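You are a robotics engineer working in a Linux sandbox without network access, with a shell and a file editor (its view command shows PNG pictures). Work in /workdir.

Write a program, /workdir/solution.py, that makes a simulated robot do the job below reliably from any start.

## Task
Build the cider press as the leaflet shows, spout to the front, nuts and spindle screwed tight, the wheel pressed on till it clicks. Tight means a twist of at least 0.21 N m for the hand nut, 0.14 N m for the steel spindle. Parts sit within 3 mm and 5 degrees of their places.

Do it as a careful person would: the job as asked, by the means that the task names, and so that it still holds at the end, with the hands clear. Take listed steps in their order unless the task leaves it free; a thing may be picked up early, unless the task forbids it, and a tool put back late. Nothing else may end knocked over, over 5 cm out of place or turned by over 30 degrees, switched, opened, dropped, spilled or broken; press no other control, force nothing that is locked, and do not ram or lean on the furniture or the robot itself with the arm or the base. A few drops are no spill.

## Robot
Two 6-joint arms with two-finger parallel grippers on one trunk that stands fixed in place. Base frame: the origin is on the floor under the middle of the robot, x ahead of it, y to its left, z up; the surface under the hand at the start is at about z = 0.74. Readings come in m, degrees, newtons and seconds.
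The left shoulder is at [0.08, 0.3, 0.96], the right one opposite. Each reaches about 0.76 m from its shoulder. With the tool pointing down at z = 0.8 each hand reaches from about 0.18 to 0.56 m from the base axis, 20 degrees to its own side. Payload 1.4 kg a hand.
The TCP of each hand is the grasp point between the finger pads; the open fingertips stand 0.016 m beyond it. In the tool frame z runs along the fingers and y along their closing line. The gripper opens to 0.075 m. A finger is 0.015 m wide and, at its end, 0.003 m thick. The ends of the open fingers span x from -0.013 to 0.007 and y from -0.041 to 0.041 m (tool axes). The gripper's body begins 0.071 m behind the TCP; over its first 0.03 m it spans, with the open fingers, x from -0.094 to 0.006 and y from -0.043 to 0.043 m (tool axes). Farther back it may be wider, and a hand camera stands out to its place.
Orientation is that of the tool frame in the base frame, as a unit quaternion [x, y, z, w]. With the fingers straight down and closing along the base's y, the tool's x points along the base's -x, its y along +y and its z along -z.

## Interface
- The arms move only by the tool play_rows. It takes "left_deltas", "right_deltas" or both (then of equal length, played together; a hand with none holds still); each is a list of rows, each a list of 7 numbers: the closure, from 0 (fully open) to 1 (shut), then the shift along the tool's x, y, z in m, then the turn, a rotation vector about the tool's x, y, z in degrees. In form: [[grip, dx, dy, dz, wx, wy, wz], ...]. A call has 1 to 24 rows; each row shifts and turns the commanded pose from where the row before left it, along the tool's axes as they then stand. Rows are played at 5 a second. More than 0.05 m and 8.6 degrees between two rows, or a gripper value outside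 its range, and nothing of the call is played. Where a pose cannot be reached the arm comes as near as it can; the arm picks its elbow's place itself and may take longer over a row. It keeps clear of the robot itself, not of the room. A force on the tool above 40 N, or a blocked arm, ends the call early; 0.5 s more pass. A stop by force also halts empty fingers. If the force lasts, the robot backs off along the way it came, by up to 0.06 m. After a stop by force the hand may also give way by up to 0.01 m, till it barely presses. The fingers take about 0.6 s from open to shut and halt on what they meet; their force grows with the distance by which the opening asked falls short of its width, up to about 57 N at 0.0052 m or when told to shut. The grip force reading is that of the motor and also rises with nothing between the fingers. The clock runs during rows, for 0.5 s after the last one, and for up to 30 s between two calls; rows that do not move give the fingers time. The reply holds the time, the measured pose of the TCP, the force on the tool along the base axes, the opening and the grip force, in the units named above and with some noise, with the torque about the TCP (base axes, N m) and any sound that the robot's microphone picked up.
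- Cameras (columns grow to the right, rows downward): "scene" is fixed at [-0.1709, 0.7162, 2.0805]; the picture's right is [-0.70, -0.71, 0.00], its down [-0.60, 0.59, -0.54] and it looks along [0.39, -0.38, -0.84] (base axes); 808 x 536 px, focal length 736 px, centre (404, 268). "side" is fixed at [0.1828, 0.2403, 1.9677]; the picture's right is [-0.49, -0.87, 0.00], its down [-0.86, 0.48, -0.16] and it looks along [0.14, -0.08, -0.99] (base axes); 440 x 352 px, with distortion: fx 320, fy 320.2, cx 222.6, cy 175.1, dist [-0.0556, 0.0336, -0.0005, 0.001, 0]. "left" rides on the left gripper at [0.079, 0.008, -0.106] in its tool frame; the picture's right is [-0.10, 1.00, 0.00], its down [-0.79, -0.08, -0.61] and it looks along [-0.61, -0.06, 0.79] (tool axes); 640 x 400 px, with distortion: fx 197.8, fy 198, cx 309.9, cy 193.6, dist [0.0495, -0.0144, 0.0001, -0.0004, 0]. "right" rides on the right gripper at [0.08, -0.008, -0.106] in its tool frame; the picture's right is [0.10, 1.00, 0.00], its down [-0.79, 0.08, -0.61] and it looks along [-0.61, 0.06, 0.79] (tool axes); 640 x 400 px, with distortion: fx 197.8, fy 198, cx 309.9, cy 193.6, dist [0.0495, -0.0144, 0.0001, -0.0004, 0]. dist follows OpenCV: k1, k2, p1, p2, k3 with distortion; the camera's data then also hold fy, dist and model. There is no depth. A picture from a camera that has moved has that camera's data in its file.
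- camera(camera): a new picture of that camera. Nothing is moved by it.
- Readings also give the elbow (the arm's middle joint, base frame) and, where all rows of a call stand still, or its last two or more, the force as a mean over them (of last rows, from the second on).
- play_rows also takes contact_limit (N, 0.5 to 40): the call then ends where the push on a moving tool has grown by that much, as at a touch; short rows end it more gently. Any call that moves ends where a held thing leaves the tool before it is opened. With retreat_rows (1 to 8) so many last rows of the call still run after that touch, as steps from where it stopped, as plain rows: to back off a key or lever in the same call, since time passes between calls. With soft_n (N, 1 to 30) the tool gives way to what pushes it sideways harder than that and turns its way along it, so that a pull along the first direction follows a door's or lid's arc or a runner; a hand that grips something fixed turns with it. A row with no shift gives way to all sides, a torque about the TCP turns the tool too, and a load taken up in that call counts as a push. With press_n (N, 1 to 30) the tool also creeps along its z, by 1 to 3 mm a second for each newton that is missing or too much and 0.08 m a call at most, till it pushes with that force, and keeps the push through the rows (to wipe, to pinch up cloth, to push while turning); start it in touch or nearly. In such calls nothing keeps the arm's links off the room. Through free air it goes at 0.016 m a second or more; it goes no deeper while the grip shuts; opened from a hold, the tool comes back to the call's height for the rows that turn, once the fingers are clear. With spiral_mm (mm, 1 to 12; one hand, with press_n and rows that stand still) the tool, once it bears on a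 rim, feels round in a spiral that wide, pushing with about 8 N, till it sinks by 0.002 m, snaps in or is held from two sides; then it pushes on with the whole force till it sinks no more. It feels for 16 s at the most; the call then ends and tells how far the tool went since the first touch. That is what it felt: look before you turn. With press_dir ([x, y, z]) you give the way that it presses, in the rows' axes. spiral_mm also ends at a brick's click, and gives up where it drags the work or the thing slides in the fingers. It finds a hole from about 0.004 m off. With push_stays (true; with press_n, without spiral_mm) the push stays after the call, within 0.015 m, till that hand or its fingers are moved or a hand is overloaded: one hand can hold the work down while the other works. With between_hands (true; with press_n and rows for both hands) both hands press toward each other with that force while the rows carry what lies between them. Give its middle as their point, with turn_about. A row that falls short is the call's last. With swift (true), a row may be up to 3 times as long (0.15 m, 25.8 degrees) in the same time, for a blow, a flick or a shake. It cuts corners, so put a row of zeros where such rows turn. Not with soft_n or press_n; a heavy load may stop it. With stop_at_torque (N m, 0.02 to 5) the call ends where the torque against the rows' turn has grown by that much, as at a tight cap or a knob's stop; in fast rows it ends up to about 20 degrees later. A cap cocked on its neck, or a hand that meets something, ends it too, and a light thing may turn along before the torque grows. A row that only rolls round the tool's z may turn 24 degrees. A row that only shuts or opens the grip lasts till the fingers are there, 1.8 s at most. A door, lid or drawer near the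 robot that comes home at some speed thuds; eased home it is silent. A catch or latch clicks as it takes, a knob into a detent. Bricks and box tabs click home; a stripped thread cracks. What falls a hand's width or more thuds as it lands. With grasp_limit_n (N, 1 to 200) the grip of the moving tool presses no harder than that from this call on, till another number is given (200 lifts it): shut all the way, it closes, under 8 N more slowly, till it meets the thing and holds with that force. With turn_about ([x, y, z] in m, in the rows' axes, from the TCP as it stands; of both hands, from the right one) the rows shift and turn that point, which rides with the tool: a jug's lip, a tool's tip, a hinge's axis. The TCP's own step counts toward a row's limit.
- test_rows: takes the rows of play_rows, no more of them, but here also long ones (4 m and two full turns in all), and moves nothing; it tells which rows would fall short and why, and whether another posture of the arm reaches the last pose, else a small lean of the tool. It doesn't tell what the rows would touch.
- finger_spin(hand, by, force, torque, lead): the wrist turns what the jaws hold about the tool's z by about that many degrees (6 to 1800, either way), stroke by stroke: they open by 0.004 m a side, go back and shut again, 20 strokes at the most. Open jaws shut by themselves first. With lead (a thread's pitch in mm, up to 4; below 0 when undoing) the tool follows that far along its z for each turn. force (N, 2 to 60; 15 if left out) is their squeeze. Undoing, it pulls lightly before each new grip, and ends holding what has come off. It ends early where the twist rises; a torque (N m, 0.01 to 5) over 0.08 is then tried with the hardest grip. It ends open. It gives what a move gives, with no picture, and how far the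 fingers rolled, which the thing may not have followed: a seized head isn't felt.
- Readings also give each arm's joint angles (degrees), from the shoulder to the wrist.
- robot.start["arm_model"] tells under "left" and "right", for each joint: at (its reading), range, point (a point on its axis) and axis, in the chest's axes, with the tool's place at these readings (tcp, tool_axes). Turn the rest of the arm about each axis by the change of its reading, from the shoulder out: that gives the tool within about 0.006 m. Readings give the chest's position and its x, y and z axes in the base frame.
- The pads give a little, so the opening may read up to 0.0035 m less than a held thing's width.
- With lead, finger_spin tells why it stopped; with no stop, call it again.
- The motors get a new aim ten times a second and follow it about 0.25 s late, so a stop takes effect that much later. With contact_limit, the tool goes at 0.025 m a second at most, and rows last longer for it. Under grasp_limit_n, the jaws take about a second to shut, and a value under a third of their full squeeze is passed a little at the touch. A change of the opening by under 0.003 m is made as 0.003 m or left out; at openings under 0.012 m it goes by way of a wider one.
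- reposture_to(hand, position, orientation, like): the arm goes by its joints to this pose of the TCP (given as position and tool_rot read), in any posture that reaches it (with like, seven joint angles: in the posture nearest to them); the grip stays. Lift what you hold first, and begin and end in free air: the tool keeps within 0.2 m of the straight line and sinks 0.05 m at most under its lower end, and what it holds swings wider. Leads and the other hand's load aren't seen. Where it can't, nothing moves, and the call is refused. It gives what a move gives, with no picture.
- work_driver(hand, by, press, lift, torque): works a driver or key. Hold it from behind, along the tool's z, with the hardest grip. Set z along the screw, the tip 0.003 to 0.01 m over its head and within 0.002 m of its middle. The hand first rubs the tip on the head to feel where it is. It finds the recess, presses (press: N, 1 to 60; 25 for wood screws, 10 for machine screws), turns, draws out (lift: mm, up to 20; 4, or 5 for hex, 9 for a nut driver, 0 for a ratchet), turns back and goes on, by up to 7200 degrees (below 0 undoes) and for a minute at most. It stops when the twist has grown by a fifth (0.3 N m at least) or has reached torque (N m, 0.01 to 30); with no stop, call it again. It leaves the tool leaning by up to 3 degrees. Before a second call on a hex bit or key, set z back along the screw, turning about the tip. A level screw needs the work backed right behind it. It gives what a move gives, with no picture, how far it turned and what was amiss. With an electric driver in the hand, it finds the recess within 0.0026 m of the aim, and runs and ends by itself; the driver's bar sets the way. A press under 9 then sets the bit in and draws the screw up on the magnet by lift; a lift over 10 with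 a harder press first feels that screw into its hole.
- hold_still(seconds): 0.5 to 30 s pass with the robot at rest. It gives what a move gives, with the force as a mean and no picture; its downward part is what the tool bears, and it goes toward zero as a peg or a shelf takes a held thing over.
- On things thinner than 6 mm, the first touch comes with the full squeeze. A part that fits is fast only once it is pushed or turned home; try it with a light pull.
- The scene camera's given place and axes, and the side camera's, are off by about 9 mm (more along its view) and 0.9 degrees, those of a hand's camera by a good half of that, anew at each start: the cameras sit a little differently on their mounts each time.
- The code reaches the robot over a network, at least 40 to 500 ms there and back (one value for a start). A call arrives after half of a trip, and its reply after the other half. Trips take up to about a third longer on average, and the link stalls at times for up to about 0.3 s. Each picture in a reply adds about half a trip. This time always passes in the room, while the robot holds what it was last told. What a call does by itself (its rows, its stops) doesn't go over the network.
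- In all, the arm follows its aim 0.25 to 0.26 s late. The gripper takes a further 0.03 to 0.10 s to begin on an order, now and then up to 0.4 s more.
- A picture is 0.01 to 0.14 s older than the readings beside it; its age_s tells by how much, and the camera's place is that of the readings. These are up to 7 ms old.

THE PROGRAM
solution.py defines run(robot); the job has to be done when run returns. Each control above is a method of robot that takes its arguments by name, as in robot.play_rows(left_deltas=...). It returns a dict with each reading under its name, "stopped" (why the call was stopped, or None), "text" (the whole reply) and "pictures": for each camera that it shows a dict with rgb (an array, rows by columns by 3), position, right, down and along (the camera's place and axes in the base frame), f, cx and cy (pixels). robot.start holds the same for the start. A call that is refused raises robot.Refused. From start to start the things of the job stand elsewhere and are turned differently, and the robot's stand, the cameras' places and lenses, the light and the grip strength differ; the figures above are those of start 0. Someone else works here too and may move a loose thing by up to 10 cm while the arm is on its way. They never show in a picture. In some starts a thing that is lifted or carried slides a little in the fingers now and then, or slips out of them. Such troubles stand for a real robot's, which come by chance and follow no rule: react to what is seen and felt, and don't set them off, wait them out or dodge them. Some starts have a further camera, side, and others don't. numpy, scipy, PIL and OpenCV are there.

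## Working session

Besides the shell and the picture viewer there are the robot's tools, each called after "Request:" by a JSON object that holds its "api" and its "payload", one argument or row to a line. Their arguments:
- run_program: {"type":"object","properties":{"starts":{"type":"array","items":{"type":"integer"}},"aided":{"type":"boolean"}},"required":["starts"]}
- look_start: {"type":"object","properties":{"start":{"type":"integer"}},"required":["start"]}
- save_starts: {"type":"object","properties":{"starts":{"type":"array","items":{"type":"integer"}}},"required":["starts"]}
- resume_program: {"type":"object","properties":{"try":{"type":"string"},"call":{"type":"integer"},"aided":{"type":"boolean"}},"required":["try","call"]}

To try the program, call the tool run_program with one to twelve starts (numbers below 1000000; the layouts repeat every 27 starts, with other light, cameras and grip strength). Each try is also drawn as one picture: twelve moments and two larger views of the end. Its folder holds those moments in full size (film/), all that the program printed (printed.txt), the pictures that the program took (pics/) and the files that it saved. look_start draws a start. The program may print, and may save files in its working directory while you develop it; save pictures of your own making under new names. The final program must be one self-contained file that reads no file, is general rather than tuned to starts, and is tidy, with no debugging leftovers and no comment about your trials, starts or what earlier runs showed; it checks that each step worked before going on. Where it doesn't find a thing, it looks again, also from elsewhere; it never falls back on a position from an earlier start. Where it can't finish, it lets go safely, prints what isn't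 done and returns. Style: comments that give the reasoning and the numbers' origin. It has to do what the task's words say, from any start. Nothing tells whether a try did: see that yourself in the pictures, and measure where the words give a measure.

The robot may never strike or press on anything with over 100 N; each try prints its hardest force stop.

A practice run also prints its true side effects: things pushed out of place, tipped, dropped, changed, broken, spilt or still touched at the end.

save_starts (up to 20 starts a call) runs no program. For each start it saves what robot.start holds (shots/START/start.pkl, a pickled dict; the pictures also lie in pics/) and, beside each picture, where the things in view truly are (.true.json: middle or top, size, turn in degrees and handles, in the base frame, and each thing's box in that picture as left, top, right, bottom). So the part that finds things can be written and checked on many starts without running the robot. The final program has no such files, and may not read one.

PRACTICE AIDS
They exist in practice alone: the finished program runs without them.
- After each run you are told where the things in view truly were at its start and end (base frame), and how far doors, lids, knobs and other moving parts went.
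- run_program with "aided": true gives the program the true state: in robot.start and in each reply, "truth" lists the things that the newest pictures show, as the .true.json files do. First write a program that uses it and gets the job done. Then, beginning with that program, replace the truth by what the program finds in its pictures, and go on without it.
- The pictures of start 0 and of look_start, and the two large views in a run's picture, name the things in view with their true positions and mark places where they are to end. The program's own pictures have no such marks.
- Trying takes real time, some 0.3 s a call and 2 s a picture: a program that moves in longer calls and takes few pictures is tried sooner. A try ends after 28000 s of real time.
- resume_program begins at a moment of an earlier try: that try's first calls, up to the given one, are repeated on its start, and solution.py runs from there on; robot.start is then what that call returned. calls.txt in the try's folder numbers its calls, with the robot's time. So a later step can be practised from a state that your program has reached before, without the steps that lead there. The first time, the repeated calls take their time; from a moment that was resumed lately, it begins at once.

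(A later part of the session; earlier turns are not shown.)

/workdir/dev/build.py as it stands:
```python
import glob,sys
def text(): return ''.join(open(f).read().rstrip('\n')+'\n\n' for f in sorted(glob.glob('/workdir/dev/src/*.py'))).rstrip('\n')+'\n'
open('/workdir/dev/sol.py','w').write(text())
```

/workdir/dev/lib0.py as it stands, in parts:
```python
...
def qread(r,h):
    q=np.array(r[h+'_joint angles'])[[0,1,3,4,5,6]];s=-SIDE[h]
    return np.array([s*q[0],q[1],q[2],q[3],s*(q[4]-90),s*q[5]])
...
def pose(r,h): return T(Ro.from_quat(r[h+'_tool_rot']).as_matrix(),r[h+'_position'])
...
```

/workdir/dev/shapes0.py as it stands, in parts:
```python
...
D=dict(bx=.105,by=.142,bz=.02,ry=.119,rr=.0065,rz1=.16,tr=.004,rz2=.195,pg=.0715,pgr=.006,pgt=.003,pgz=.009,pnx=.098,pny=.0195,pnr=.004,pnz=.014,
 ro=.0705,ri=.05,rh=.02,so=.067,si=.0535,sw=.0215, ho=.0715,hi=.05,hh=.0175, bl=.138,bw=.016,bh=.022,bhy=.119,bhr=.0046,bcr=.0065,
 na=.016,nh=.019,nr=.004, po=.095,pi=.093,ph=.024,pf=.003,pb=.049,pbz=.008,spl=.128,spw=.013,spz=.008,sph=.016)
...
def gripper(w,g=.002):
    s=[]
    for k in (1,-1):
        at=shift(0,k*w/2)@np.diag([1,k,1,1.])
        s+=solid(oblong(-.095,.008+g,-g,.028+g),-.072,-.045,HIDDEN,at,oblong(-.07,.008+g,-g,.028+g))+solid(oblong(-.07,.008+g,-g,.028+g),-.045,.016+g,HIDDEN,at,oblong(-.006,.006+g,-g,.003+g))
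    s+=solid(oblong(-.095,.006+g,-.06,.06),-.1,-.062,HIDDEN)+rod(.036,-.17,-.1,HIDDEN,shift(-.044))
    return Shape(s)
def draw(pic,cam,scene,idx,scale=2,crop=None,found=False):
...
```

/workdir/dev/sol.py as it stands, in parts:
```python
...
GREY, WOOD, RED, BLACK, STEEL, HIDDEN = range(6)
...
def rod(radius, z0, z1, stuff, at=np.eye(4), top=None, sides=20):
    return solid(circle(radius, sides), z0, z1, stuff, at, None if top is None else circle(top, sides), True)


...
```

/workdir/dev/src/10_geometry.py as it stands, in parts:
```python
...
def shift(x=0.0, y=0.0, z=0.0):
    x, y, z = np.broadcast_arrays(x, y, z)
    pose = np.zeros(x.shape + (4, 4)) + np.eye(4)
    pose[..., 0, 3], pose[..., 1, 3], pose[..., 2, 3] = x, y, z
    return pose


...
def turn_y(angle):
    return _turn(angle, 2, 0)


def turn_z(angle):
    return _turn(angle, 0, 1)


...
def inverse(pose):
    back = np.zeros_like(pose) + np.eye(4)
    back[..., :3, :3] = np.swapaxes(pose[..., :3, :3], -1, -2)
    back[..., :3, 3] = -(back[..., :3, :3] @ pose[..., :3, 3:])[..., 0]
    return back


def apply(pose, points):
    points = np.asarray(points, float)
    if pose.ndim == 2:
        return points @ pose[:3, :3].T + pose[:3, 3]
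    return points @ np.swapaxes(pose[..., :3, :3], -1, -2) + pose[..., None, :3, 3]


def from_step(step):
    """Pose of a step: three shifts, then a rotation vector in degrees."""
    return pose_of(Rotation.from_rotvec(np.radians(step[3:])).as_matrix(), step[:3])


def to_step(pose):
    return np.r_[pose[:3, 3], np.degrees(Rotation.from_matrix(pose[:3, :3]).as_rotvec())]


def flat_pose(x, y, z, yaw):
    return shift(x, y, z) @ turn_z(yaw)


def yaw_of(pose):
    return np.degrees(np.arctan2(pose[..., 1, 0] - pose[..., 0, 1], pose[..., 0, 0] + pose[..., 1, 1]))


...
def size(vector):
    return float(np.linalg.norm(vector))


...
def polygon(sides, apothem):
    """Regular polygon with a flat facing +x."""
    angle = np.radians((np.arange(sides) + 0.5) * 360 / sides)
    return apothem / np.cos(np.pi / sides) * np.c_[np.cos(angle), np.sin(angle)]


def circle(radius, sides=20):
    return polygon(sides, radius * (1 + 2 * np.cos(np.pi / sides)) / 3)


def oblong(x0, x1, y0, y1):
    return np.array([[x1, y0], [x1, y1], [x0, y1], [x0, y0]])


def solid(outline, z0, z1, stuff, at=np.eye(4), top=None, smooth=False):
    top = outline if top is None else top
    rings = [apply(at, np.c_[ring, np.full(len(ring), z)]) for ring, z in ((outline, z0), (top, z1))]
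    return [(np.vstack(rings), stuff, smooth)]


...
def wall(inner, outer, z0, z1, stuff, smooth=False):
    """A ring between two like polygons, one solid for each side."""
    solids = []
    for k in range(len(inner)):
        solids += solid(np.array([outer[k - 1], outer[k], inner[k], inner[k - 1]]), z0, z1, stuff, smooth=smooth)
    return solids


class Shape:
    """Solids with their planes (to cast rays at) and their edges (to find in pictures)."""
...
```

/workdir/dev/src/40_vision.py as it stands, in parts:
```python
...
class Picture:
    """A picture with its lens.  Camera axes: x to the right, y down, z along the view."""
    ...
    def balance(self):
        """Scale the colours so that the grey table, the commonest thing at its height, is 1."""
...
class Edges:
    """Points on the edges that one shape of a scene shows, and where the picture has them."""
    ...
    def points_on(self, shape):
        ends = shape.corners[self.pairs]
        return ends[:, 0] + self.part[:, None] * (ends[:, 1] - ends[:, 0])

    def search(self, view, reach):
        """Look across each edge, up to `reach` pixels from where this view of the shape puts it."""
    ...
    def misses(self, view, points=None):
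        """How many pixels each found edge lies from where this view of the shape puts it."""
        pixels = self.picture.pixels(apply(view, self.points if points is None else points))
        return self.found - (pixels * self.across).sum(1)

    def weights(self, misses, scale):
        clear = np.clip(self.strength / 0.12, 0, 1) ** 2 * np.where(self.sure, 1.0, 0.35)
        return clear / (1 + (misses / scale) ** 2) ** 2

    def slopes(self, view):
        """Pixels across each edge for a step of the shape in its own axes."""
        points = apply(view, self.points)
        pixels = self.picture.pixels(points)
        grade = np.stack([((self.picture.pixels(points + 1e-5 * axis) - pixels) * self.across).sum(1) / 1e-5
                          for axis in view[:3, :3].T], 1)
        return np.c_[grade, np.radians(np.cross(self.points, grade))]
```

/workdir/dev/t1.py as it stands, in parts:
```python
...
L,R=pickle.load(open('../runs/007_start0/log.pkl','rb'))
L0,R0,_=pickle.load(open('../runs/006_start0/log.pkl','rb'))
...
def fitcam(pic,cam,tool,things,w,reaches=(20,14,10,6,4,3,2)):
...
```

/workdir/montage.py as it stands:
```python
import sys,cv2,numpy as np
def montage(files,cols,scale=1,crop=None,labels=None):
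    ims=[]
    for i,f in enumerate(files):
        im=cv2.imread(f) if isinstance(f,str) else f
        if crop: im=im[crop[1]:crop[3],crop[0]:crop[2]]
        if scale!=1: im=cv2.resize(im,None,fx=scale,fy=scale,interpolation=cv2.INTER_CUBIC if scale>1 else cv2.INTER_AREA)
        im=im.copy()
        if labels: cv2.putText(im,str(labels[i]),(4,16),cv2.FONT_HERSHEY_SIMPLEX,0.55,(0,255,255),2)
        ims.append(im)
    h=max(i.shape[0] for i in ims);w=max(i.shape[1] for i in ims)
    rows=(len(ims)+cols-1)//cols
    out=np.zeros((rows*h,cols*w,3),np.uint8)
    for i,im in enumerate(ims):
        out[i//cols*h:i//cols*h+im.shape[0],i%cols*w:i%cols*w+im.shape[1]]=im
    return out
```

View /workdir/tmp/a.png

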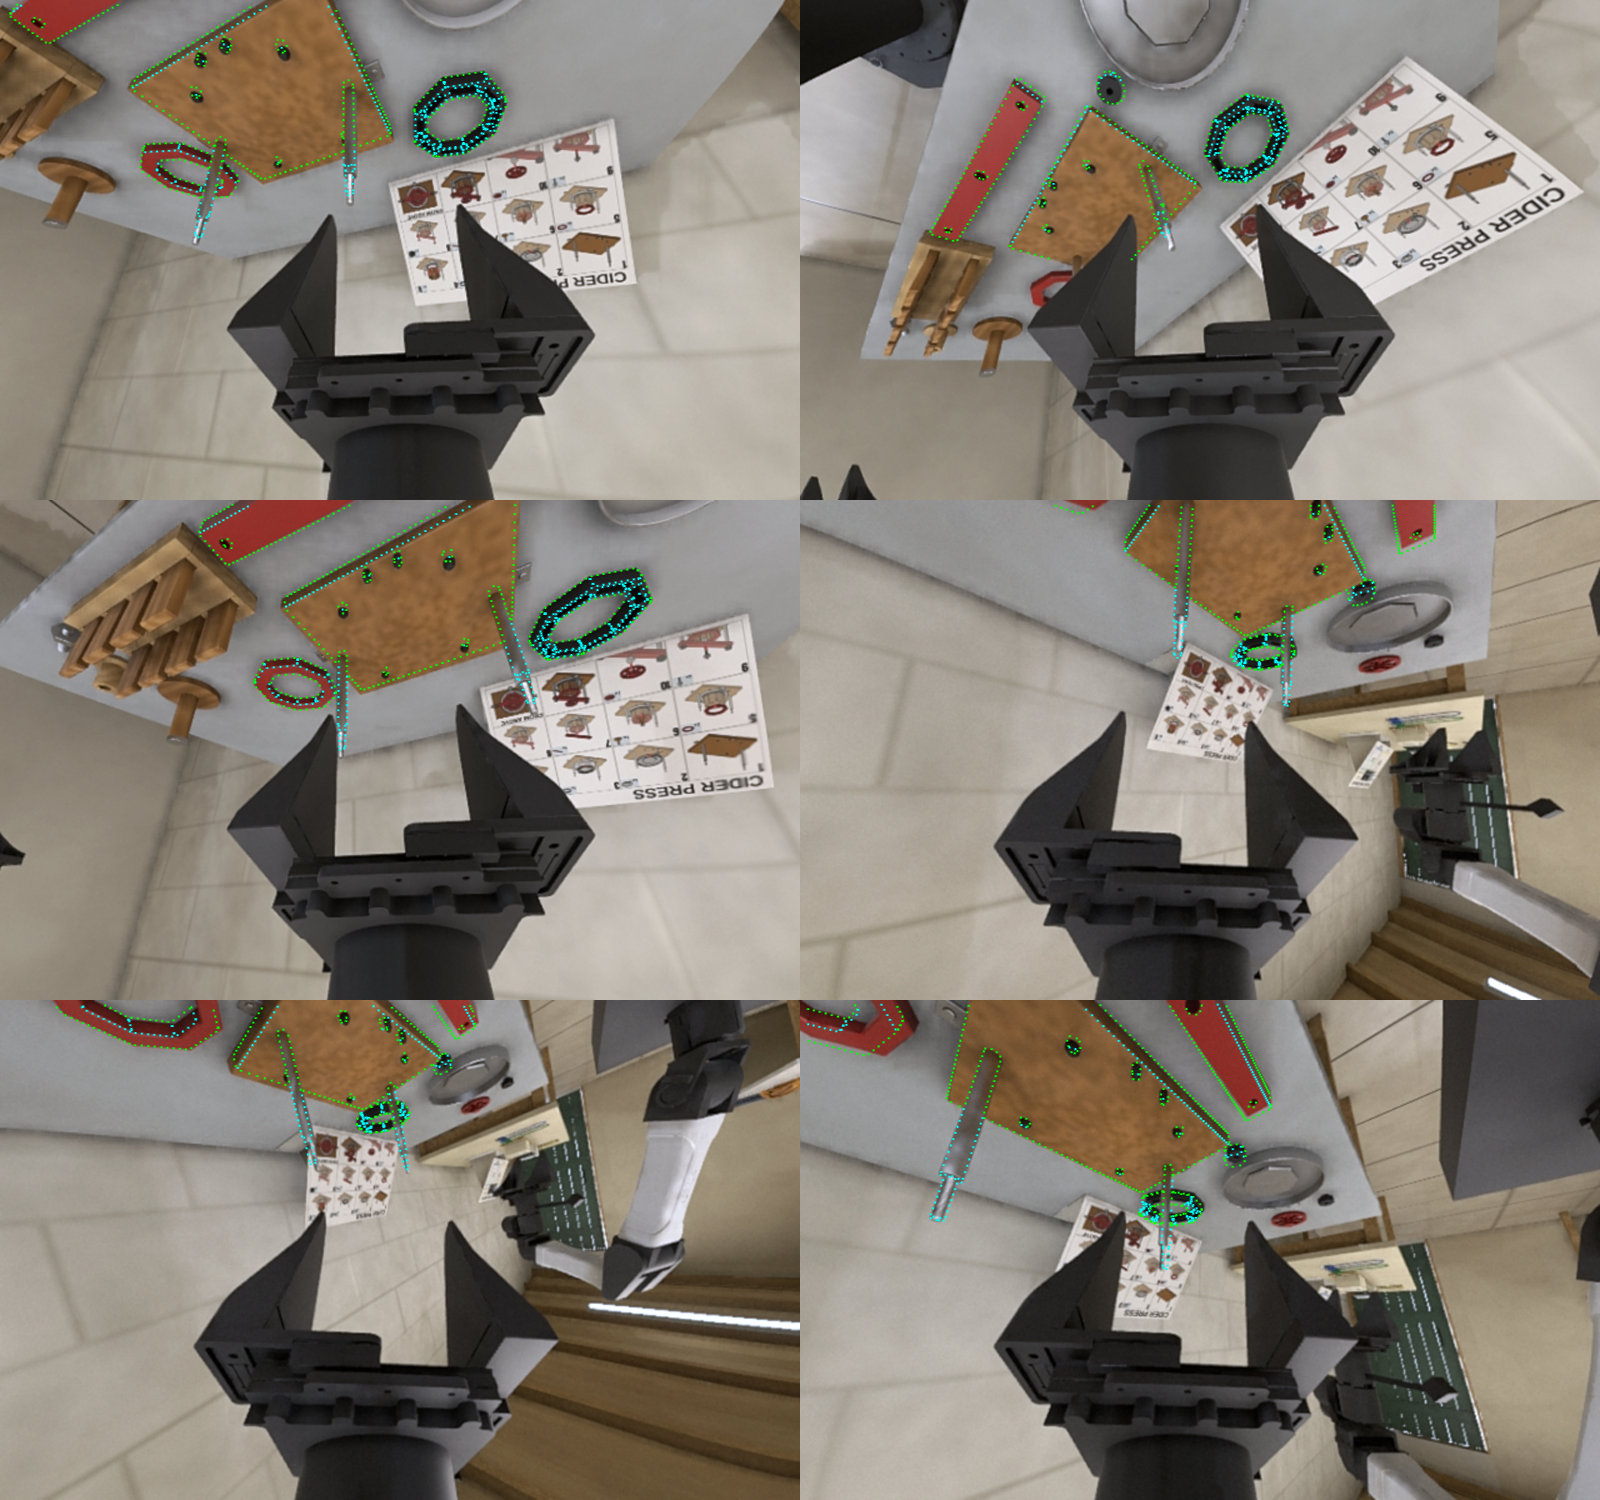

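```bash
cd /workdir/dev; cat >> shapes0.py <<'E'
D.update(wo=.045,wi=.037,wh=.010,whr=.011,whz=.028,wsw=.003,wsz=.008, ar=.049,ah=.012,asr=.012,asz=.113,acr=.013,acz=.116,
  sx=.02,sy=.005,sz=.1, kx=.115,ky=.043,kz=.03,kpx=.054,kpy=.025,kf=.008, or0=.025,oz0=.008,or1=.013,oz1=.045,ohr=.007,
  dr=.006,dz=.046,da=.013,dh=.062,dp=.004,dt=.079)
def wheel(d):
    s=wall(circle(d['wi'],32),circle(d['wo'],32),0,d['wh'],RED,True)+rod(d['whr'],0,d['whz'],RED)
    for k in range(6): s+=solid(oblong(.008,d['wi']+.001,-d['wsw'],d['wsw']),0.001,d['wsz'],RED,turn_z(60*k))
    return Shape(s)
def ram(d): return Shape(rod(d['ar'],0,d['ah'],WOOD,sides=32)+rod(d['asr'],d['ah'],d['asz'],WOOD)+rod(d['acr'],d['asz'],d['acz'],STEEL))
def stave(d): return Shape(solid(oblong(-d['sx'],d['sx'],-d['sy'],d['sy']),0,d['sz'],WOOD))
def rack(d): return Shape(solid(oblong(-d['kx'],d['kx'],-d['ky'],d['ky']),0,d['kz'],WOOD))
def holder(d): return Shape(rod(d['or0'],0,d['oz0'],WOOD)+rod(d['or1'],d['oz0'],d['oz1'],WOOD)+rod(d['ohr'],d['oz0'],d['oz1']+.0001,BLACK))
def spindle(d): return Shape(rod(d['dr'],0,d['dz'],STEEL)+solid(polygon(6,d['da']),d['dz'],d['dh'],STEEL)+rod(d['dp'],d['dh'],d['dt'],STEEL))
E
cat > ba.py <<'E'
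import sys,time;sys.path.insert(0,'/workdir')
from shapes0 import *
from montage import montage
import pickle,lib0
np.set_printoptions(precision=2,suppress=True,linewidth=200)
def bundle(views,objs,D,free,reaches,lens=False,verbose=True):
    """views: dict(pic,cam,tool,w,h,skip); objs: dict(f,pose,prior pose,sig(6),use)"""
    D0=dict(D)
    for reach in reaches:
        shapes=[o['f'](D) for o in objs]
        dsh=[{k:o['f']({**D,k:D[k]+1e-5}) for k in free} for o in objs]
        dsh=[{k:s for k,s in d.items() if abs(s.corners-sh.corners).max()>0} for d,sh in zip(dsh,shapes)]
        nv,no,nf=len(views),len(objs),len(free);N=6*nv+6*no+nf+10
        A=np.zeros((N,N));b=np.zeros(N);stat=[]
        for vi,v in enumerate(views):
            pic=v['pic'];cam=v['cam']
            scene=[(s,o['pose']) for s,o in zip(shapes,objs)]+[(gripper(v['w']),cam@inverse(pic.read)@v['tool'])]
            v['scene']=scene;good=tot=0;sq=0
            for oi,o in enumerate(objs):
                if not o.get('use',1) or oi in v.get('skip',()): continue
                view=inverse(cam)@o['pose']
                c=apply(view,shapes[oi].middle)
                if c[2]<-.1 or size(c)>.6: continue
                e=Edges(pic,cam,scene,oi).search(view,reach)
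                if len(e.points)<3: continue
                m=e.misses(view);w=e.weights(m,reach/3)*(e.sure|(reach<5))
                good+=((abs(m)<1)&(e.strength>.05))[e.sure].sum();tot+=e.sure.sum();sq+=(m**2*e.sure*(abs(m)<1)*(e.strength>.05)).sum()
                J=[np.stack([(m-e.misses(inverse(cam@from_step(h*x))@o['pose']))/h for x,h in zip(np.eye(6),[1e-5]*3+[1e-3]*3)],1),e.slopes(view)]
                idx=list(range(6*vi,6*vi+6))+list(range(6*nv+6*oi,6*nv+6*oi+6))
                for k,s in dsh[oi].items():
                    J.append(((m-e.misses(view,e.points_on(s)))/1e-5)[:,None]);idx.append(6*nv+6*no+free.index(k))
                if lens:
                    P=apply(view,e.points);fl=P[:,:2]/P[:,2:];r2=(fl**2).sum(1);rad=(fl*e.across).sum(1)
                    J.append(np.c_[rad,e.across,rad*r2*198,e.sure*np.sign(e.stuff[0]-e.stuff[1])]);idx+=list(range(N-10,N-5) if v['h']=='left' else range(N-5,N))
                J=np.hstack(J);A[np.ix_(idx,idx)]+=J.T@(J*w[:,None]);b[idx]+=J.T@(m*w)
            v['q']=good/max(tot,1);v['rms']=np.sqrt(sq/max(good,1))
            i=slice(6*vi,6*vi+6);A[i,i]+=np.diag([1e4]*3+[.1]*3)*v.get('hold',1)
        for oi,o in enumerate(objs):
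            i=slice(6*nv+6*oi,6*nv+6*oi+6);W=1/np.array(o['sig'])**2;A[i,i]+=np.diag(W);b[i]+=W*to_step(inverse(o['pose'])@o['prior'])
        for k,n in enumerate(free): i=6*nv+6*no+k;A[i,i]+=1/.003**2
        A[N-10:,N-10:]+=np.eye(10)*1e-3
        x=np.linalg.solve(A,b)
        for vi,v in enumerate(views): v['cam']=v['cam']@from_step(x[6*vi:6*vi+6])
        for oi,o in enumerate(objs): o['pose']=o['pose']@from_step(x[6*nv+6*oi:6*nv+6*oi+6])
        for k,n in enumerate(free): D[n]+=x[6*nv+6*no+k]
        if verbose: print(reach,'q',np.mean([v['q'] for v in views]).round(3),'rms',np.mean([v['rms'] for v in views]).round(3),x[-10:] if lens else '')
    print({k:round(float(D[k])*1e3,1) for k in free})
def obj(f,x,y,yaw,s=.0004,sy=.4,z=.74,use=1,lean=.01): 
    P=flat_pose(x,y,z,yaw);return dict(f=f,pose=P,prior=P.copy(),sig=[s,s,2e-5,lean,lean,sy],use=use)
def mkview(x):
    pic=Picture(x['pic']).balance();return dict(pic=pic,cam=pic.read.copy(),tool=lib0.pose(x['r'],x['h']),w=x['r'][x['h']+'_width'],h=x['h'],r=x['r'],cmd=x['cmd'],tag=x['tag'])
E
cat > t2.py <<'E'
from ba import *
from t1 import fitcam,L,R,L0,R0
objs=[obj(base,.486,.102,1,.05,20),obj(ring,.616,.355,120),obj(hoop,.537,-.157,26),obj(beam,.311,.08,-94),obj(nut,.392,.281,-89),obj(nut,.329,.549,-113)]
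views=[mkview(x) for x in L[:22]+R[:22]+L0[6:15]+R0[2:8]]
def refit(v):
    things=[(o['f'](D),o['pose']) for o in objs];best=None
    for d in ([0]*6,[0,0,0,-3,-2,0],[.02,-.01,0,-3,-3,-1],[0,0,0,2,0,0],[0,0,0,-2,0,0]):
        c,q,_=fitcam(v['pic'],v['pic'].read@from_step(np.array(d,float)),v['tool'],things,v['w'])
        if best is None or q>best[1]: best=(c,q)
        if q>.8: break
    v['cam'],v['q']=best
for v in views: refit(v)
good=[v for v in views if v['q']>.45];print(len(good))
free='bx by bz ry pg pnx pny'.split()
bundle(good,objs,D,free,[6,6,4,4,3,3])
for v in views: refit(v)
print(np.array([v['q'] for v in views]))
good=[v for v in views if v['q']>.7];print(len(good))
free='bx by bz ry rr rz1 tr rz2 pg pgr pgt pgz pnx pny pnr pnz ro ri rh so si sw ho hi hh bl bw bh bhy bhr bcr na nh'.split()
bundle(good,objs,D,free,[4,4,3,3,2,2,2,2],lens=True)
for o in objs: print(o['pose'][:3,3]*1e3,yaw_of(o['pose']))
for v in views: v.pop('scene',None)
pickle.dump((views,objs,D),open('ba0.pkl','wb'))
E
time python3 t2.py
```

```text
57
6 q 0.526 rms 0.477 
6 q 0.641 rms 0.457 
4 q 0.754 rms 0.446 
4 q 0.782 rms 0.43 
3 q 0.793 rms 0.418 
3 q 0.801 rms 0.41 
{'bx': 111.3, 'by': 147.6, 'bz': 20.3, 'ry': 124.4, 'pg': 73.3, 'pnx': 104.6, 'pny': 19.7}
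[0.91 0.87 0.9  0.74 0.8  0.83 0.8  0.82 0.89 0.72 0.81 0.87 0.74 0.87 0.9  0.8  0.9  0.9  0.9  0.68 0.76 0.88 0.89 0.82 0.79 0.86 0.83 0.85 0.81 0.78 0.85 0.77 0.85 0.84 0.77 0.84 0.86 0.37 0.85
 0.82 0.83 0.8  0.83 0.78 0.93 0.93 0.76 0.64 0.74 0.87 0.89 0.85 0.84 0.81 0.77 0.71 0.74 0.84 0.79]
56
4 q 0.813 rms 0.402 [-0.49 -0.26 -0.27 -0.   -0.24  0.17 -0.33  0.17  0.   -0.33]
4 q 0.85 rms 0.459 [-0.63 -0.25 -0.62 -0.   -0.27 -0.04 -0.25 -0.06  0.   -0.34]
3 q 0.821 rms 0.514 [-0.75 -0.26 -0.8  -0.   -0.27 -0.17 -0.25 -0.17  0.   -0.33]
3 q 0.761 rms 0.53 [-0.86 -0.32 -0.93 -0.   -0.28 -0.2  -0.27 -0.23  0.   -0.34]
2 q 0.709 rms 0.537 [-0.73 -0.25 -0.91 -0.   -0.23 -0.26 -0.2  -0.32  0.   -0.29]
2 q 0.676 rms 0.536 [-0.57 -0.29 -0.9  -0.   -0.22 -0.22 -0.26 -0.32  0.   -0.28]
2 q 0.656 rms 0.537 [-0.47 -0.27 -0.91 -0.   -0.21 -0.27 -0.25 -0.37  0.   -0.27]
2 q 0.64 rms 0.542 [-0.44 -0.24 -0.85 -0.   -0.2  -0.18 -0.26 -0.31  0.   -0.27]
{'bx': 111.3, 'by': 147.2, 'bz': 20.3, 'ry': 122.2, 'rr': 8.1, 'rz1': 164.1, 'tr': 3.6, 'rz2': 196.0, 'pg': 72.8, 'pgr': 7.0, 'pgt': 5.9, 'pgz': 9.4, 'pnx': 104.1, 'pny': 19.4, 'pnr': 4.9, 'pnz': 14.0, 'ro': 70.2, 'ri': 50.7, 'rh': 25.3, 'so': 67.3, 'si': 53.8, 'sw': 21.1, 'ho': 71.5, 'hi': 50.4, 'hh': 15.3, 'bl': 138.4, 'bw': 16.1, 'bh': 20.8, 'bhy': 121.6, 'bhr': 3.8, 'bcr': 5.9, 'na': 15.0, 'nh': 18.1}
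[495.03  99.81 740.01] -0.06878046747629626
[615.77 355.18 740.  ] 119.93231660518988
[ 536.91 -157.25  740.  ] 25.77287745899384
[311.13  80.27 740.  ] -93.59867811904164
[392.21 280.78 740.  ] -88.95001508585813
[328.97 549.01 740.  ] -112.99839258795117
real	1m25.657s
user	1m25.520s
sys	0m0.492s
```

```bash
cd /workdir/dev; python3 - <<'E'
s=open('ba.py').read()
s=s.replace("                m=e.misses(view);w=","                e.found-=v.get('bias',0)*e.sure*np.sign(e.stuff[0]-e.stuff[1])\n                m=e.misses(view);w=")
s=s.replace("        if verbose: print(reach","""        if lens:
            for v in views:
                y=x[-10:-5] if v['h']=='left' else x[-5:];v['pic'].focal+=y[0];v['pic'].centre+=y[1:3];v['pic'].dist[0]+=y[3];v['bias']=v.get('bias',0)+y[4]
        if verbose: print(reach""")
s=s.replace("    print({k:round","    if lens:\n        for h in ('left','right'):\n            for v in [v for v in views if v['h']==h][:1]: print(h,v['pic'].focal,v['pic'].centre,v['pic'].dist*100,v['bias'])\n    print({k:round")
s=s.replace("x[-10:] if lens else ''","")
open('ba.py','w').write(s)
E
cat > t3.py <<'E'
from ba import *
from t1 import fitcam
views,objs,D1=pickle.load(open('ba0.pkl','rb'))
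D.update(bx=.111,by=.147,ry=.122,pg=.0728,pnx=.104,rr=.008,rz1=.164,bhy=.1216)
for v in views:
    v['cam'],v['q'],_=fitcam(v['pic'],v['cam'],v['tool'],[(o['f'](D),o['pose']) for o in objs],v['w'],(5,3,2))
good=[v for v in views if v['q']>.7];print(len(good))
free='bx by bz ry rr rz1 tr rz2 pg pgr pgt pgz pnx pny pnr pnz ro ri rh so si sw ho hi hh bl bw bh bhy bhr bcr na nh'.split()
bundle(good,objs,D,free,[4,3,3,2,2,2,2,2],lens=True)
for o in objs: print(o['pose'][:3,3]*1e3,yaw_of(o['pose']))
ims=[draw(v['pic'],v['cam'],v['scene'],range(6),3,c) for v,c in ((views[44],(150,0,450,200)),(views[46],(250,0,550,200)),(views[56],(200,50,640,300)),(views[51],(300,0,640,150)))]
cv2.imwrite('../tmp/a.png',montage(ims,2))
for v in views: v.pop('scene',None)
pickle.dump((views,objs,D),open('ba1.pkl','wb'))
E
time python3 t3.py
```

```text
56
4 q 0.793 rms 0.424
3 q 0.885 rms 0.304
3 q 0.892 rms 0.293
2 q 0.896 rms 0.291
2 q 0.896 rms 0.285
2 q 0.895 rms 0.283
2 q 0.894 rms 0.279
2 q 0.895 rms 0.279
left [196.97 197.17] [309.47 193.06] [ 4.86 -1.44  0.01 -0.04  0.  ] -0.2738858515269251
right [197.64 197.84] [309.54 193.38] [ 4.99 -1.44  0.01 -0.04  0.  ] -0.38020406563585374
{'bx': 111.4, 'by': 147.4, 'bz': 19.8, 'ry': 122.3, 'rr': 8.0, 'rz1': 163.8, 'tr': 3.6, 'rz2': 194.8, 'pg': 73.0, 'pgr': 6.6, 'pgt': 6.7, 'pgz': 6.6, 'pnx': 104.3, 'pny': 19.5, 'pnr': 5.0, 'pnz': 13.6, 'ro': 70.5, 'ri': 50.5, 'rh': 19.8, 'so': 65.9, 'si': 54.2, 'sw': 20.3, 'ho': 71.5, 'hi': 50.2, 'hh': 15.3, 'bl': 138.6, 'bw': 16.3, 'bh': 20.2, 'bhy': 122.4, 'bhr': 3.0, 'bcr': 5.1, 'na': 14.8, 'nh': 17.4}
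[495.27  99.9  740.02] -0.03323795679390862
[615.91 355.13 739.99] 119.93272256843878
[ 536.85 -157.09  739.99] 25.792462240813833
[311.15  80.08 740.  ] -93.59968392939936
[392.13 280.84 740.  ] -88.98656484337396
[328.95 549.05 740.  ] -112.99764004116402
real	0m16.354s
user	0m16.067s
sys	0m0.560s
```

View /workdir/tmp/a.png

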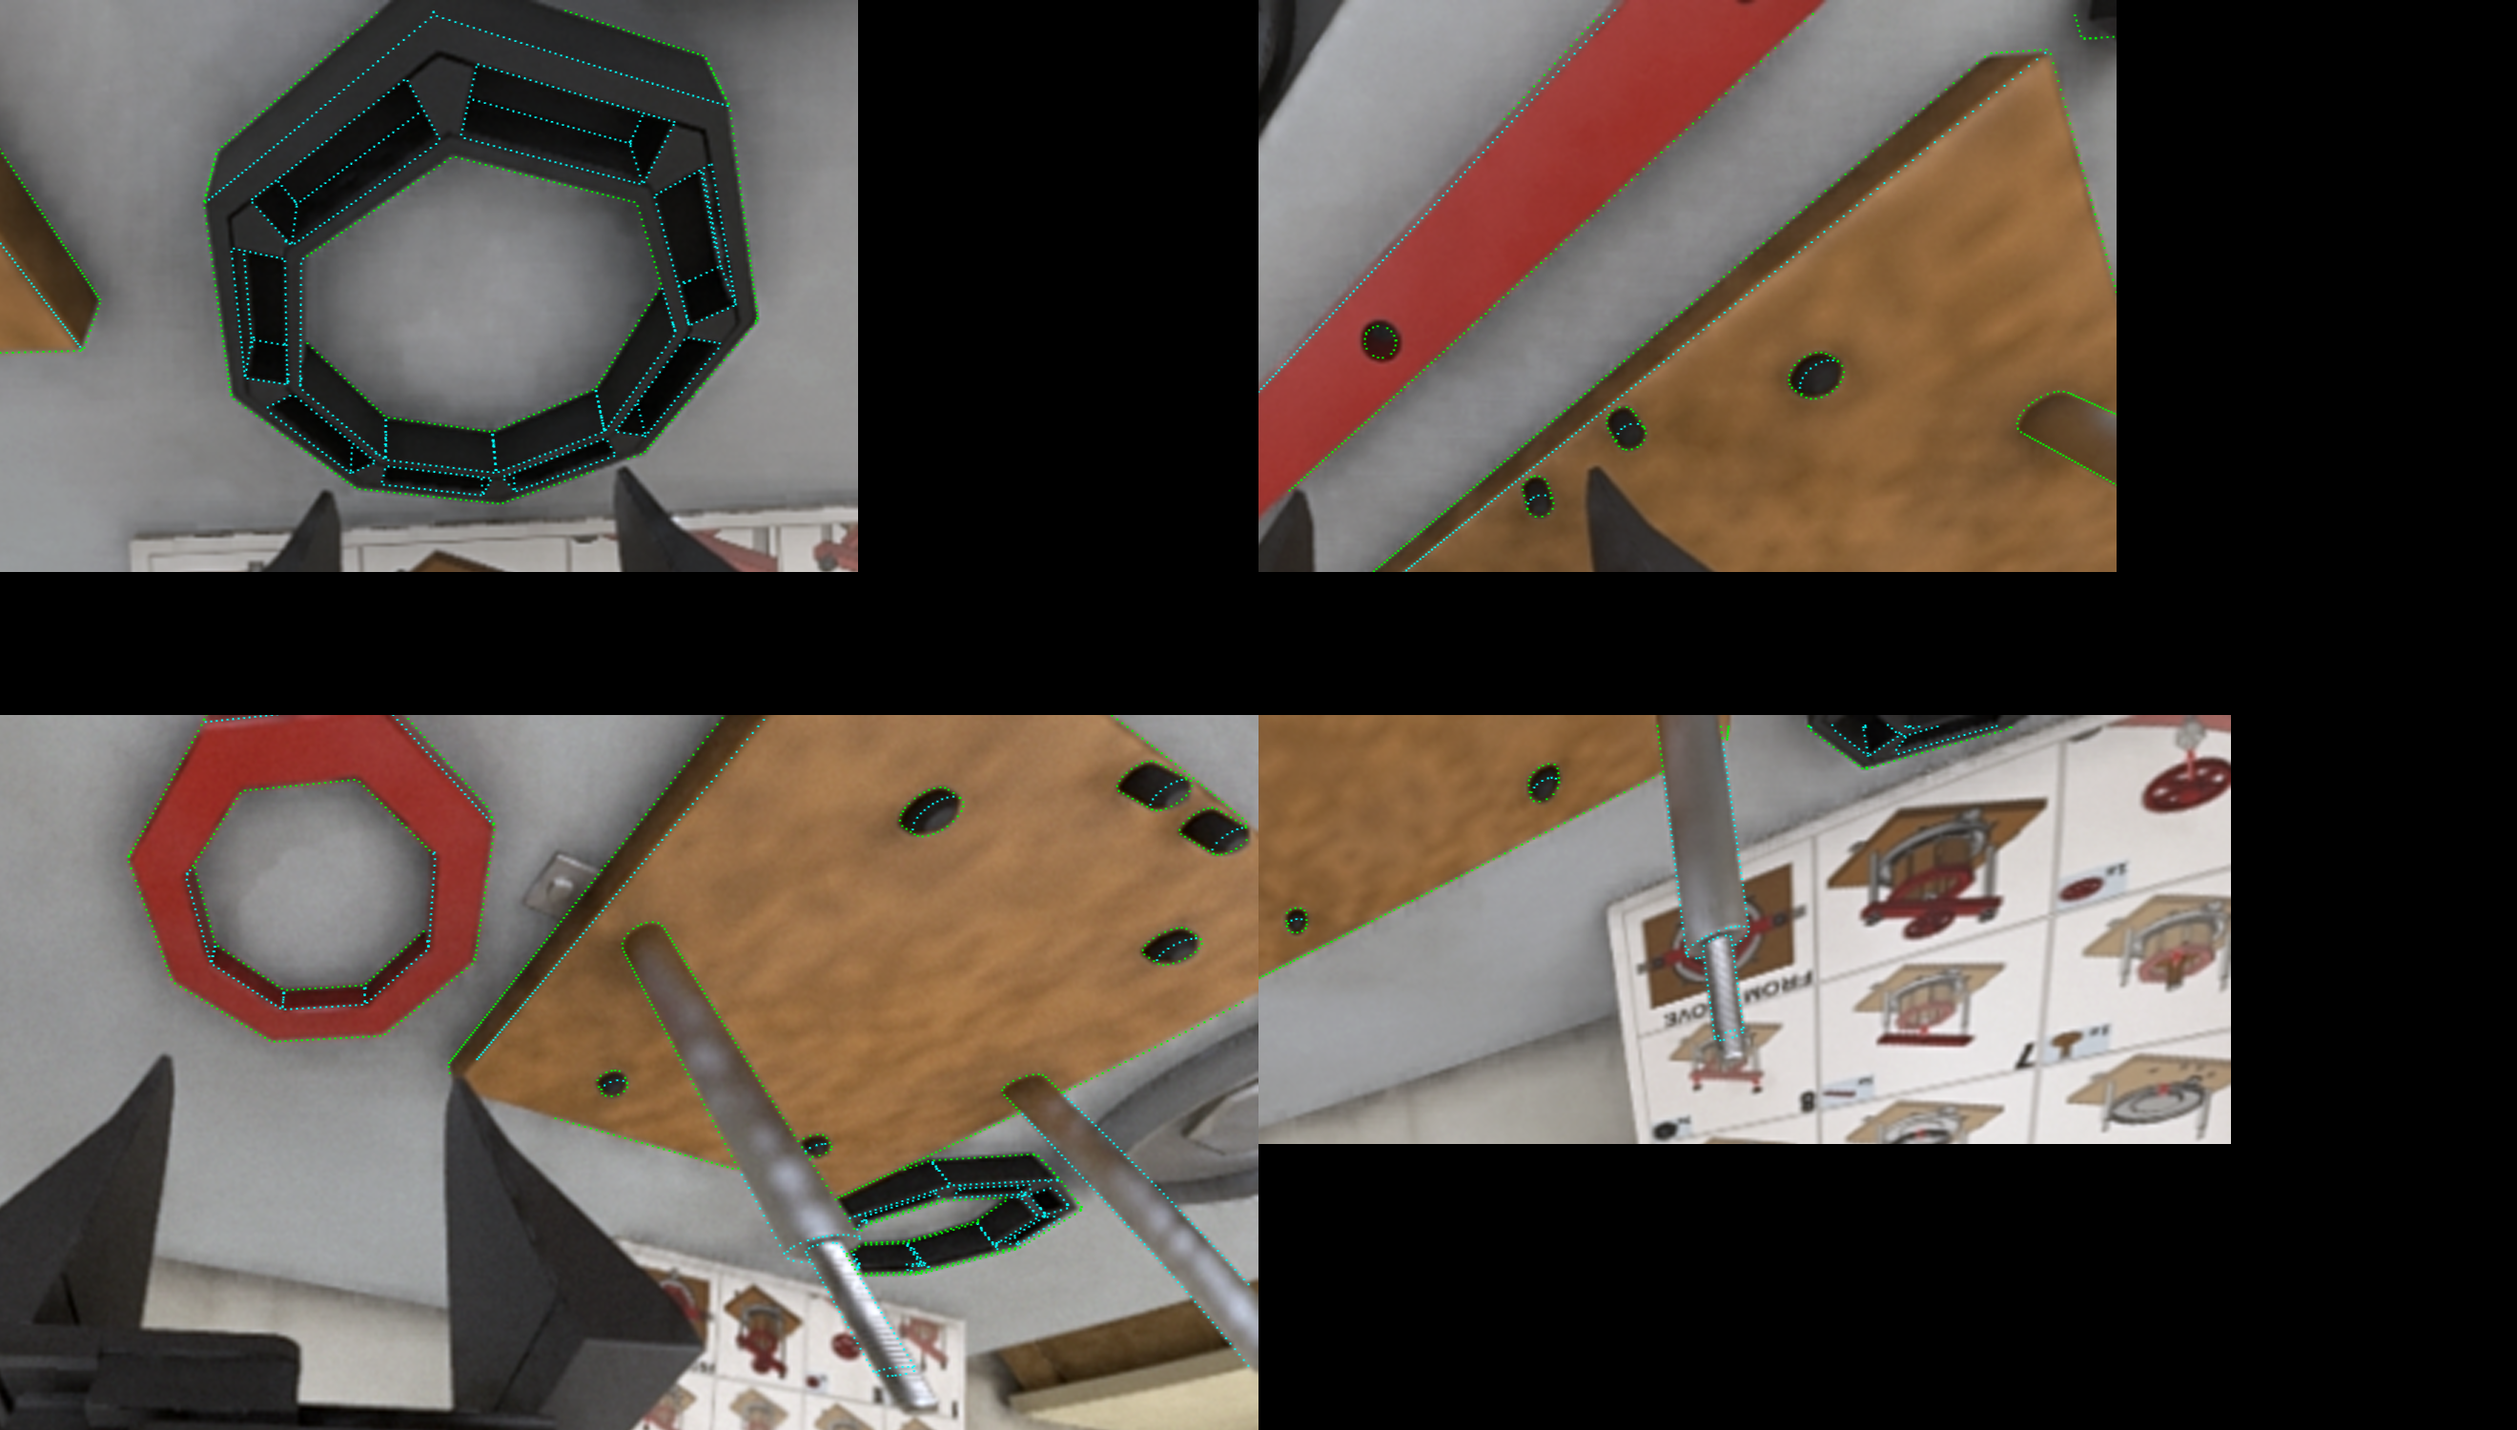

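```bash
cd /workdir/dev; cat > errm.py <<'E'
from ba import *
SIDE=lib0.SIDE
def frames(h,q):
    M=shift(.06,.3*SIDE[h],.96)@turn_z(q[0]);F=[M];ax=[2]
    for s,t,a,k in ((shift(.02),turn_y,1,1),(shift(0,0,.264),turn_y,1,2),(shift(-.06,0,.245),turn_y,1,3),(shift(0,0,.074),turn_x,0,4),(np.eye(4),turn_z,2,5)):
        M=M@s@t(q[k]);F.append(M);ax.append(a)
    return F,np.array([f[:3,a] for f,a in zip(F,ax)]),np.array([f[:3,3] for f in F]),M@shift(.044,0,.1663)
def grav(h,q):
    F,A,P,tool=frames(h,q);tau=np.zeros(6)
    for k,m,c in ((1,1.24,(0,0,.132)),(2,.85,(-.054,0,.12)),(3,.46,(-.05,0,.058)),(4,.35,(0,0,.004)),(5,.7,(0.005,0,.08))):
        p=apply(F[k],c)
        for j in range(k+1): tau[j]+=A[j]@np.cross(p-P[j],[0,0,-9.81*m])
    return tau
def rows(v):
    h=v['h'];tool=v['tool'];q=lib0.qread(v['r'],h);F,A,P,t=frames(h,q)
    cam=v['pic'].read;Rm=cam[:3,:3]
    J=np.r_[Rm.T@np.radians(np.cross(A,cam[:3,3]-P)).T*1e3,Rm.T@A.T]
    y=to_step(inverse(cam)@v['cam'])*([1e3]*3+[1]*3)
    return q,J,y,grav(h,q),lib0.ik(h,v['cmd'])-q,cam
def regress(vs,feats,show=True):
    X=[];Y=[]
    for v in vs:
        q,J,y,tau,lag,cam=rows(v);cols=[np.eye(6),J]
        if 'flex' in feats: cols.append((J*tau)[:,1:])
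        if 'play' in feats: cols.append((J*np.tanh(tau/np.array([.1,.3,.3,.05,.05,.03])))[:,1:])
        if 'lag' in feats: cols.append(J*np.clip(lag,-1,1))
        if 'gain' in feats: cols.append(J*q/90)
        if 'base' in feats:
            Rm=cam[:3,:3];r=cam[:3,3]-[.06,.3*SIDE[v['h']],.92]
            cols.append(np.block([[Rm.T,Rm.T@np.radians(np.cross(np.eye(3)[:2],r)).T*1e3],[np.zeros((3,3)),Rm.T[:,:2]]]))
        X.append(np.hstack(cols));Y.append(y)
    X=np.array(X);Y=np.array(Y);W=np.array([1,1,1,4,4,4.])
    Xf=(X*W[:,None]).reshape(-1,X.shape[2]);x=np.linalg.solve(Xf.T@Xf+np.eye(X.shape[2])*.01,Xf.T@(Y*W).ravel())
    res=Y-X@x
    print(feats,'rms',np.sqrt((res**2).mean(0)))
    if show: print('   mount',x[:6],'off',x[6:12],'rest',x[12:])
    return res
if __name__=='__main__':
    views,objs,D=pickle.load(open('ba1.pkl','rb'))
    for h in SIDE:
        vs=[v for v in views if v['h']==h and v['q']>.8];print(h,len(vs))
        for f in ([],['flex'],['play'],['lag'],['gain'],['base'],['flex','play'],['flex','lag'],['flex','play','lag'],['flex','play','lag','gain','base']): regress(vs,f)
E
python3 errm.py
```

```text
left 29
[] rms [0.95 0.98 0.94 0.23 0.2  0.22]
   mount [-2.42  3.01 -7.14 -0.24 -0.66  0.36] off [-0.5  -0.09  0.38 -0.04 -0.85 -0.2 ] rest []
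['flex'] rms [0.96 0.95 0.88 0.21 0.19 0.2 ]
   mount [-1.97  2.7  -7.   -0.17 -0.77  0.5 ] off [-0.51 -0.26 -0.33 -0.22 -0.87 -0.39] rest [ 0.02  0.12  0.32 -0.97  2.04]
['play'] rms [0.95 0.96 0.93 0.22 0.2  0.21]
   mount [-1.95  2.98 -7.25 -0.22 -0.79  0.53] off [-0.51 -0.04  0.19 -8.96 -0.86 -0.41] rest [-0.04  0.19  8.91 -0.08  0.12]
['lag'] rms [0.93 0.8  0.84 0.24 0.16 0.2 ]
   mount [-2.08  3.18 -7.29 -0.28 -0.75  0.54] off [-0.46 -0.06  0.39 -0.06 -0.82 -0.37] rest [-0.43 -0.08 -0.04 -0.06 -0.1  -0.04]
['gain'] rms [1.02 0.94 0.92 0.2  0.19 0.2 ]
   mount [-2.4   2.85 -7.05 -0.16 -0.71  0.35] off [-0.46 -0.14  0.54  0.17 -0.91 -0.22] rest [ 0.29  0.05 -0.16 -0.36  0.93 -0.06]
['base'] rms [0.78 0.86 0.66 0.14 0.15 0.14]
   mount [-0.88  3.92 -8.21 -0.16 -1.01  0.68] off [-0.21  0.6  -0.14  0.53 -0.74 -0.42] rest [ 0.96 -2.36 -4.49 -0.1  -0.84]
['flex', 'play'] rms [0.95 0.94 0.89 0.19 0.19 0.21]
   mount [-1.78  2.73 -7.06 -0.17 -0.81  0.58] off [-0.51 -0.12 -0.18 -5.45 -0.85 -0.47] rest [ 0.02  0.13  0.27 -1.93 -0.98 -0.12 -0.18  5.26  0.18  0.15]
['flex', 'lag'] rms [0.9  0.78 0.8  0.2  0.16 0.17]
   mount [-1.48  3.09 -7.33 -0.2  -0.94  0.72] off [-0.47 -0.26  0.17 -0.32 -0.87 -0.65] rest [ 0.02  0.04  0.32 -1.75 -3.12 -0.37 -0.08 -0.03 -0.01 -0.22 -0.05]
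['flex', 'play', 'lag'] rms [0.9  0.78 0.8  0.2  0.16 0.17]
   mount [-1.41  3.14 -7.37 -0.2  -0.95  0.75] off [-0.47 -0.13  0.06 -5.74 -0.86 -0.68] rest [ 0.02  0.05  0.26 -1.78 -1.02 -0.13  0.06  5.45  0.01 -0.12 -0.37 -0.08 -0.04 -0.01 -0.22 -0.06]
['flex', 'play', 'lag', 'gain', 'base'] rms [0.56 0.52 0.39 0.08 0.1  0.07]
   mount [-1.    4.16 -8.48 -0.17 -0.93  0.62] off [-0.11 -0.19  0.37 -3.12 -0.61 -0.28] rest [ 0.17 -0.07  0.23  0.52 -0.05 -0.19  0.37  3.45  0.1   0.14 -0.52 -0.09 -0.02 -0.05 -0.13 -0.04  0.11 -1.4  -0.24 -0.07  0.64  0.02  1.76 -2.62 -4.51 -0.06 -1.  ]
right 26
[] rms [3.81 4.95 2.97 0.26 0.21 0.23]
   mount [  4.33   1.16 -13.22  -0.11  -0.27  -0.09] off [ 0.98 -2.66  3.9  -5.32  0.86  2.73] rest []
['flex'] rms [3.71 3.44 2.9  0.45 0.19 0.28]
   mount [  2.44   1.18 -13.13  -0.14  -0.16  -0.22] off [ 1.17 -4.62  9.81 -6.36  0.85  3.12] rest [ 0.23 -1.03  1.27  1.22  4.01]
['play'] rms [3.8  4.92 2.96 0.29 0.18 0.23]
   mount [  4.02   0.8  -12.81  -0.23  -0.21  -0.19] off [ 0.99 -1.31  1.88 -2.85  0.82  2.84] rest [-1.31  1.88 -2.26  0.19  0.46]
['lag'] rms [3.82 4.5  3.07 0.35 0.17 0.24]
   mount [  3.36   1.22 -13.02  -0.2   -0.18  -0.31] off [ 1.01 -2.76  4.02 -5.29  0.8   2.99] rest [-0.21  0.12 -0.21 -0.05 -0.26 -0.03]
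['gain'] rms [1.91 2.88 2.2  0.51 0.45 0.31]
   mount [  4.64   0.12 -11.34   0.2   -0.83   0.99] off [ 0.35 -3.73  6.46 -4.28  1.1   1.84] rest [ 2.91  1.5  -2.03 -1.9   0.61 -0.35]
['base'] rms [0.76 1.24 0.64 0.14 0.18 0.14]
   mount [ 1.23  0.6  -9.14 -0.03 -0.28  0.41] off [ 0.3   0.    0.17 -4.14  0.68  1.85] rest [-17.41  -1.87  -1.47  -0.05  -0.28]
['flex', 'play'] rms [3.7  3.44 2.89 0.45 0.2  0.28]
   mount [  2.51   1.17 -13.17  -0.13  -0.2   -0.2 ] off [ 1.18 -2.31  4.9  -3.22  0.84  3.09] rest [ 0.23 -1.03  1.28  1.63  2.04 -2.31  4.9  -3.14 -0.1   0.08]
['flex', 'lag'] rms [3.76 3.4  2.75 0.43 0.16 0.29]
   mount [  2.08   1.18 -13.26  -0.2   -0.16  -0.38] off [ 1.17 -4.86  9.54 -6.28  0.79  3.24] rest [ 0.28 -0.98  1.22  0.93  2.45 -0.27 -0.22 -0.14 -0.14 -0.19 -0.05]
['flex', 'play', 'lag'] rms [3.75 3.4  2.75 0.43 0.17 0.3 ]
   mount [  2.13   1.17 -13.29  -0.18  -0.19  -0.36] off [ 1.17 -2.43  4.78 -3.23  0.78  3.21] rest [ 0.28 -0.99  1.23  1.3   2.25 -2.43  4.78 -3.06 -0.09  0.   -0.26 -0.22 -0.14 -0.14 -0.19 -0.05]
['flex', 'play', 'lag', 'gain', 'base'] rms [0.67 1.02 0.5  0.14 0.09 0.11]
   mount [ 0.3   0.33 -8.81 -0.2  -0.14  0.11] off [ 0.4   0.51 -1.16 -2.16  0.6   2.2 ] rest [ -0.13   0.49  -0.09  -0.23   0.27   0.51  -1.16  -2.1    0.11   0.09  -0.44  -0.05  -0.07  -0.05  -0.2   -0.07  -0.3    1.7   -0.15   0.29  -0.24  -0.04 -17.38  -2.15  -0.63   0.04  -0.53]
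```

```bash
cd /workdir/dev
cat > t4.py <<'E'
from errm import *
from t1 import fitcam,L,R,L0,R0
views,objs,D1=pickle.load(open('ba1.pkl','rb'));D.update(D1);D['rz2']=.204
def design(v):
    q,J,y,tau,lag,cam=rows(v);Rm=cam[:3,:3];r=cam[:3,3]-[.06,.3*SIDE[v['h']],.92]
    return np.hstack([np.eye(6),J,np.block([[Rm.T,Rm.T@np.radians(np.cross(np.eye(3)[:2],r)).T*1e3],[np.zeros((3,3)),Rm.T[:,:2]]]),(J*tau)[:,1:]*.1,J*np.clip(lag,-1,1)*.1]),y
cal={}
for h in SIDE:
    X,Y=zip(*[design(v) for v in views if v['h']==h and v['q']>.8]);W=np.array([1,1,1,5,5,5.])
    X=(np.array(X)*W[:,None]).reshape(-1,X[0].shape[1]);cal[h]=np.linalg.solve(X.T@X+.01*np.eye(X.shape[1]),X.T@(np.array(Y)*W).ravel())
def calview(x):
    v=mkview(x);v['cam']=v['pic'].read@from_step(design(v)[0]@cal[v['h']]*([1e-3]*3+[1]*3));v['pic'].centre-=.5;v['bias']=-.3;v['hold']=100;return v
if __name__=='__main__':
    more=[calview(x) for x in L0[:6]+R0[:2]]
    t={t['name']:t for t in L0[0]['truth']};print([[t['centre'] for t in x['truth'] if t['name']=='juice pan'] for x in L0[:8]])
    st=[obj(stave,x,y,-90,z=.748,lean=1,s=.001,sy=1) for x in (.299,.349) for y in (-.105,-.159,-.213,-.267)]
    sp=shift(.298,-.366,.751)@turn_z(-77)@turn_y(82)@shift(0,0,-.0395)
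    objs+=[obj(pan,.39,.422,-90),obj(wheel,.44,.59,0,.02,30),obj(ram,.461,-.354,0),obj(rack,.324,-.186,-90,.01,5),obj(holder,.35,-.37,0,.02),dict(f=spindle,pose=sp,prior=sp,sig=[.01]*3+[20]*3)]+st
    def show(v,c,s=1.6):
        sc=[(o['f'](D),o['pose']) for o in objs];return draw(v['pic'],v['cam'],sc,range(6,len(sc)),s,c)
    cv2.imwrite('../tmp/a.png',montage([show(more[i],(100,0,560,220)) for i in (0,2,5,6,7)]+[show(views[53],(0,0,460,220))],2))
    pickle.dump((views+more,objs,D),open('ba2.pkl','wb'))
E
python3 t4.py
```

```text
[[[0.39, 0.422, 0.752]], [[0.444, 0.428, 0.752]], [[0.444, 0.428, 0.752]], [[0.444, 0.428, 0.752]], [[0.444, 0.428, 0.752]], [[0.444, 0.428, 0.752]], [[0.444, 0.428, 0.752]], [[0.444, 0.428, 0.752]]]
```

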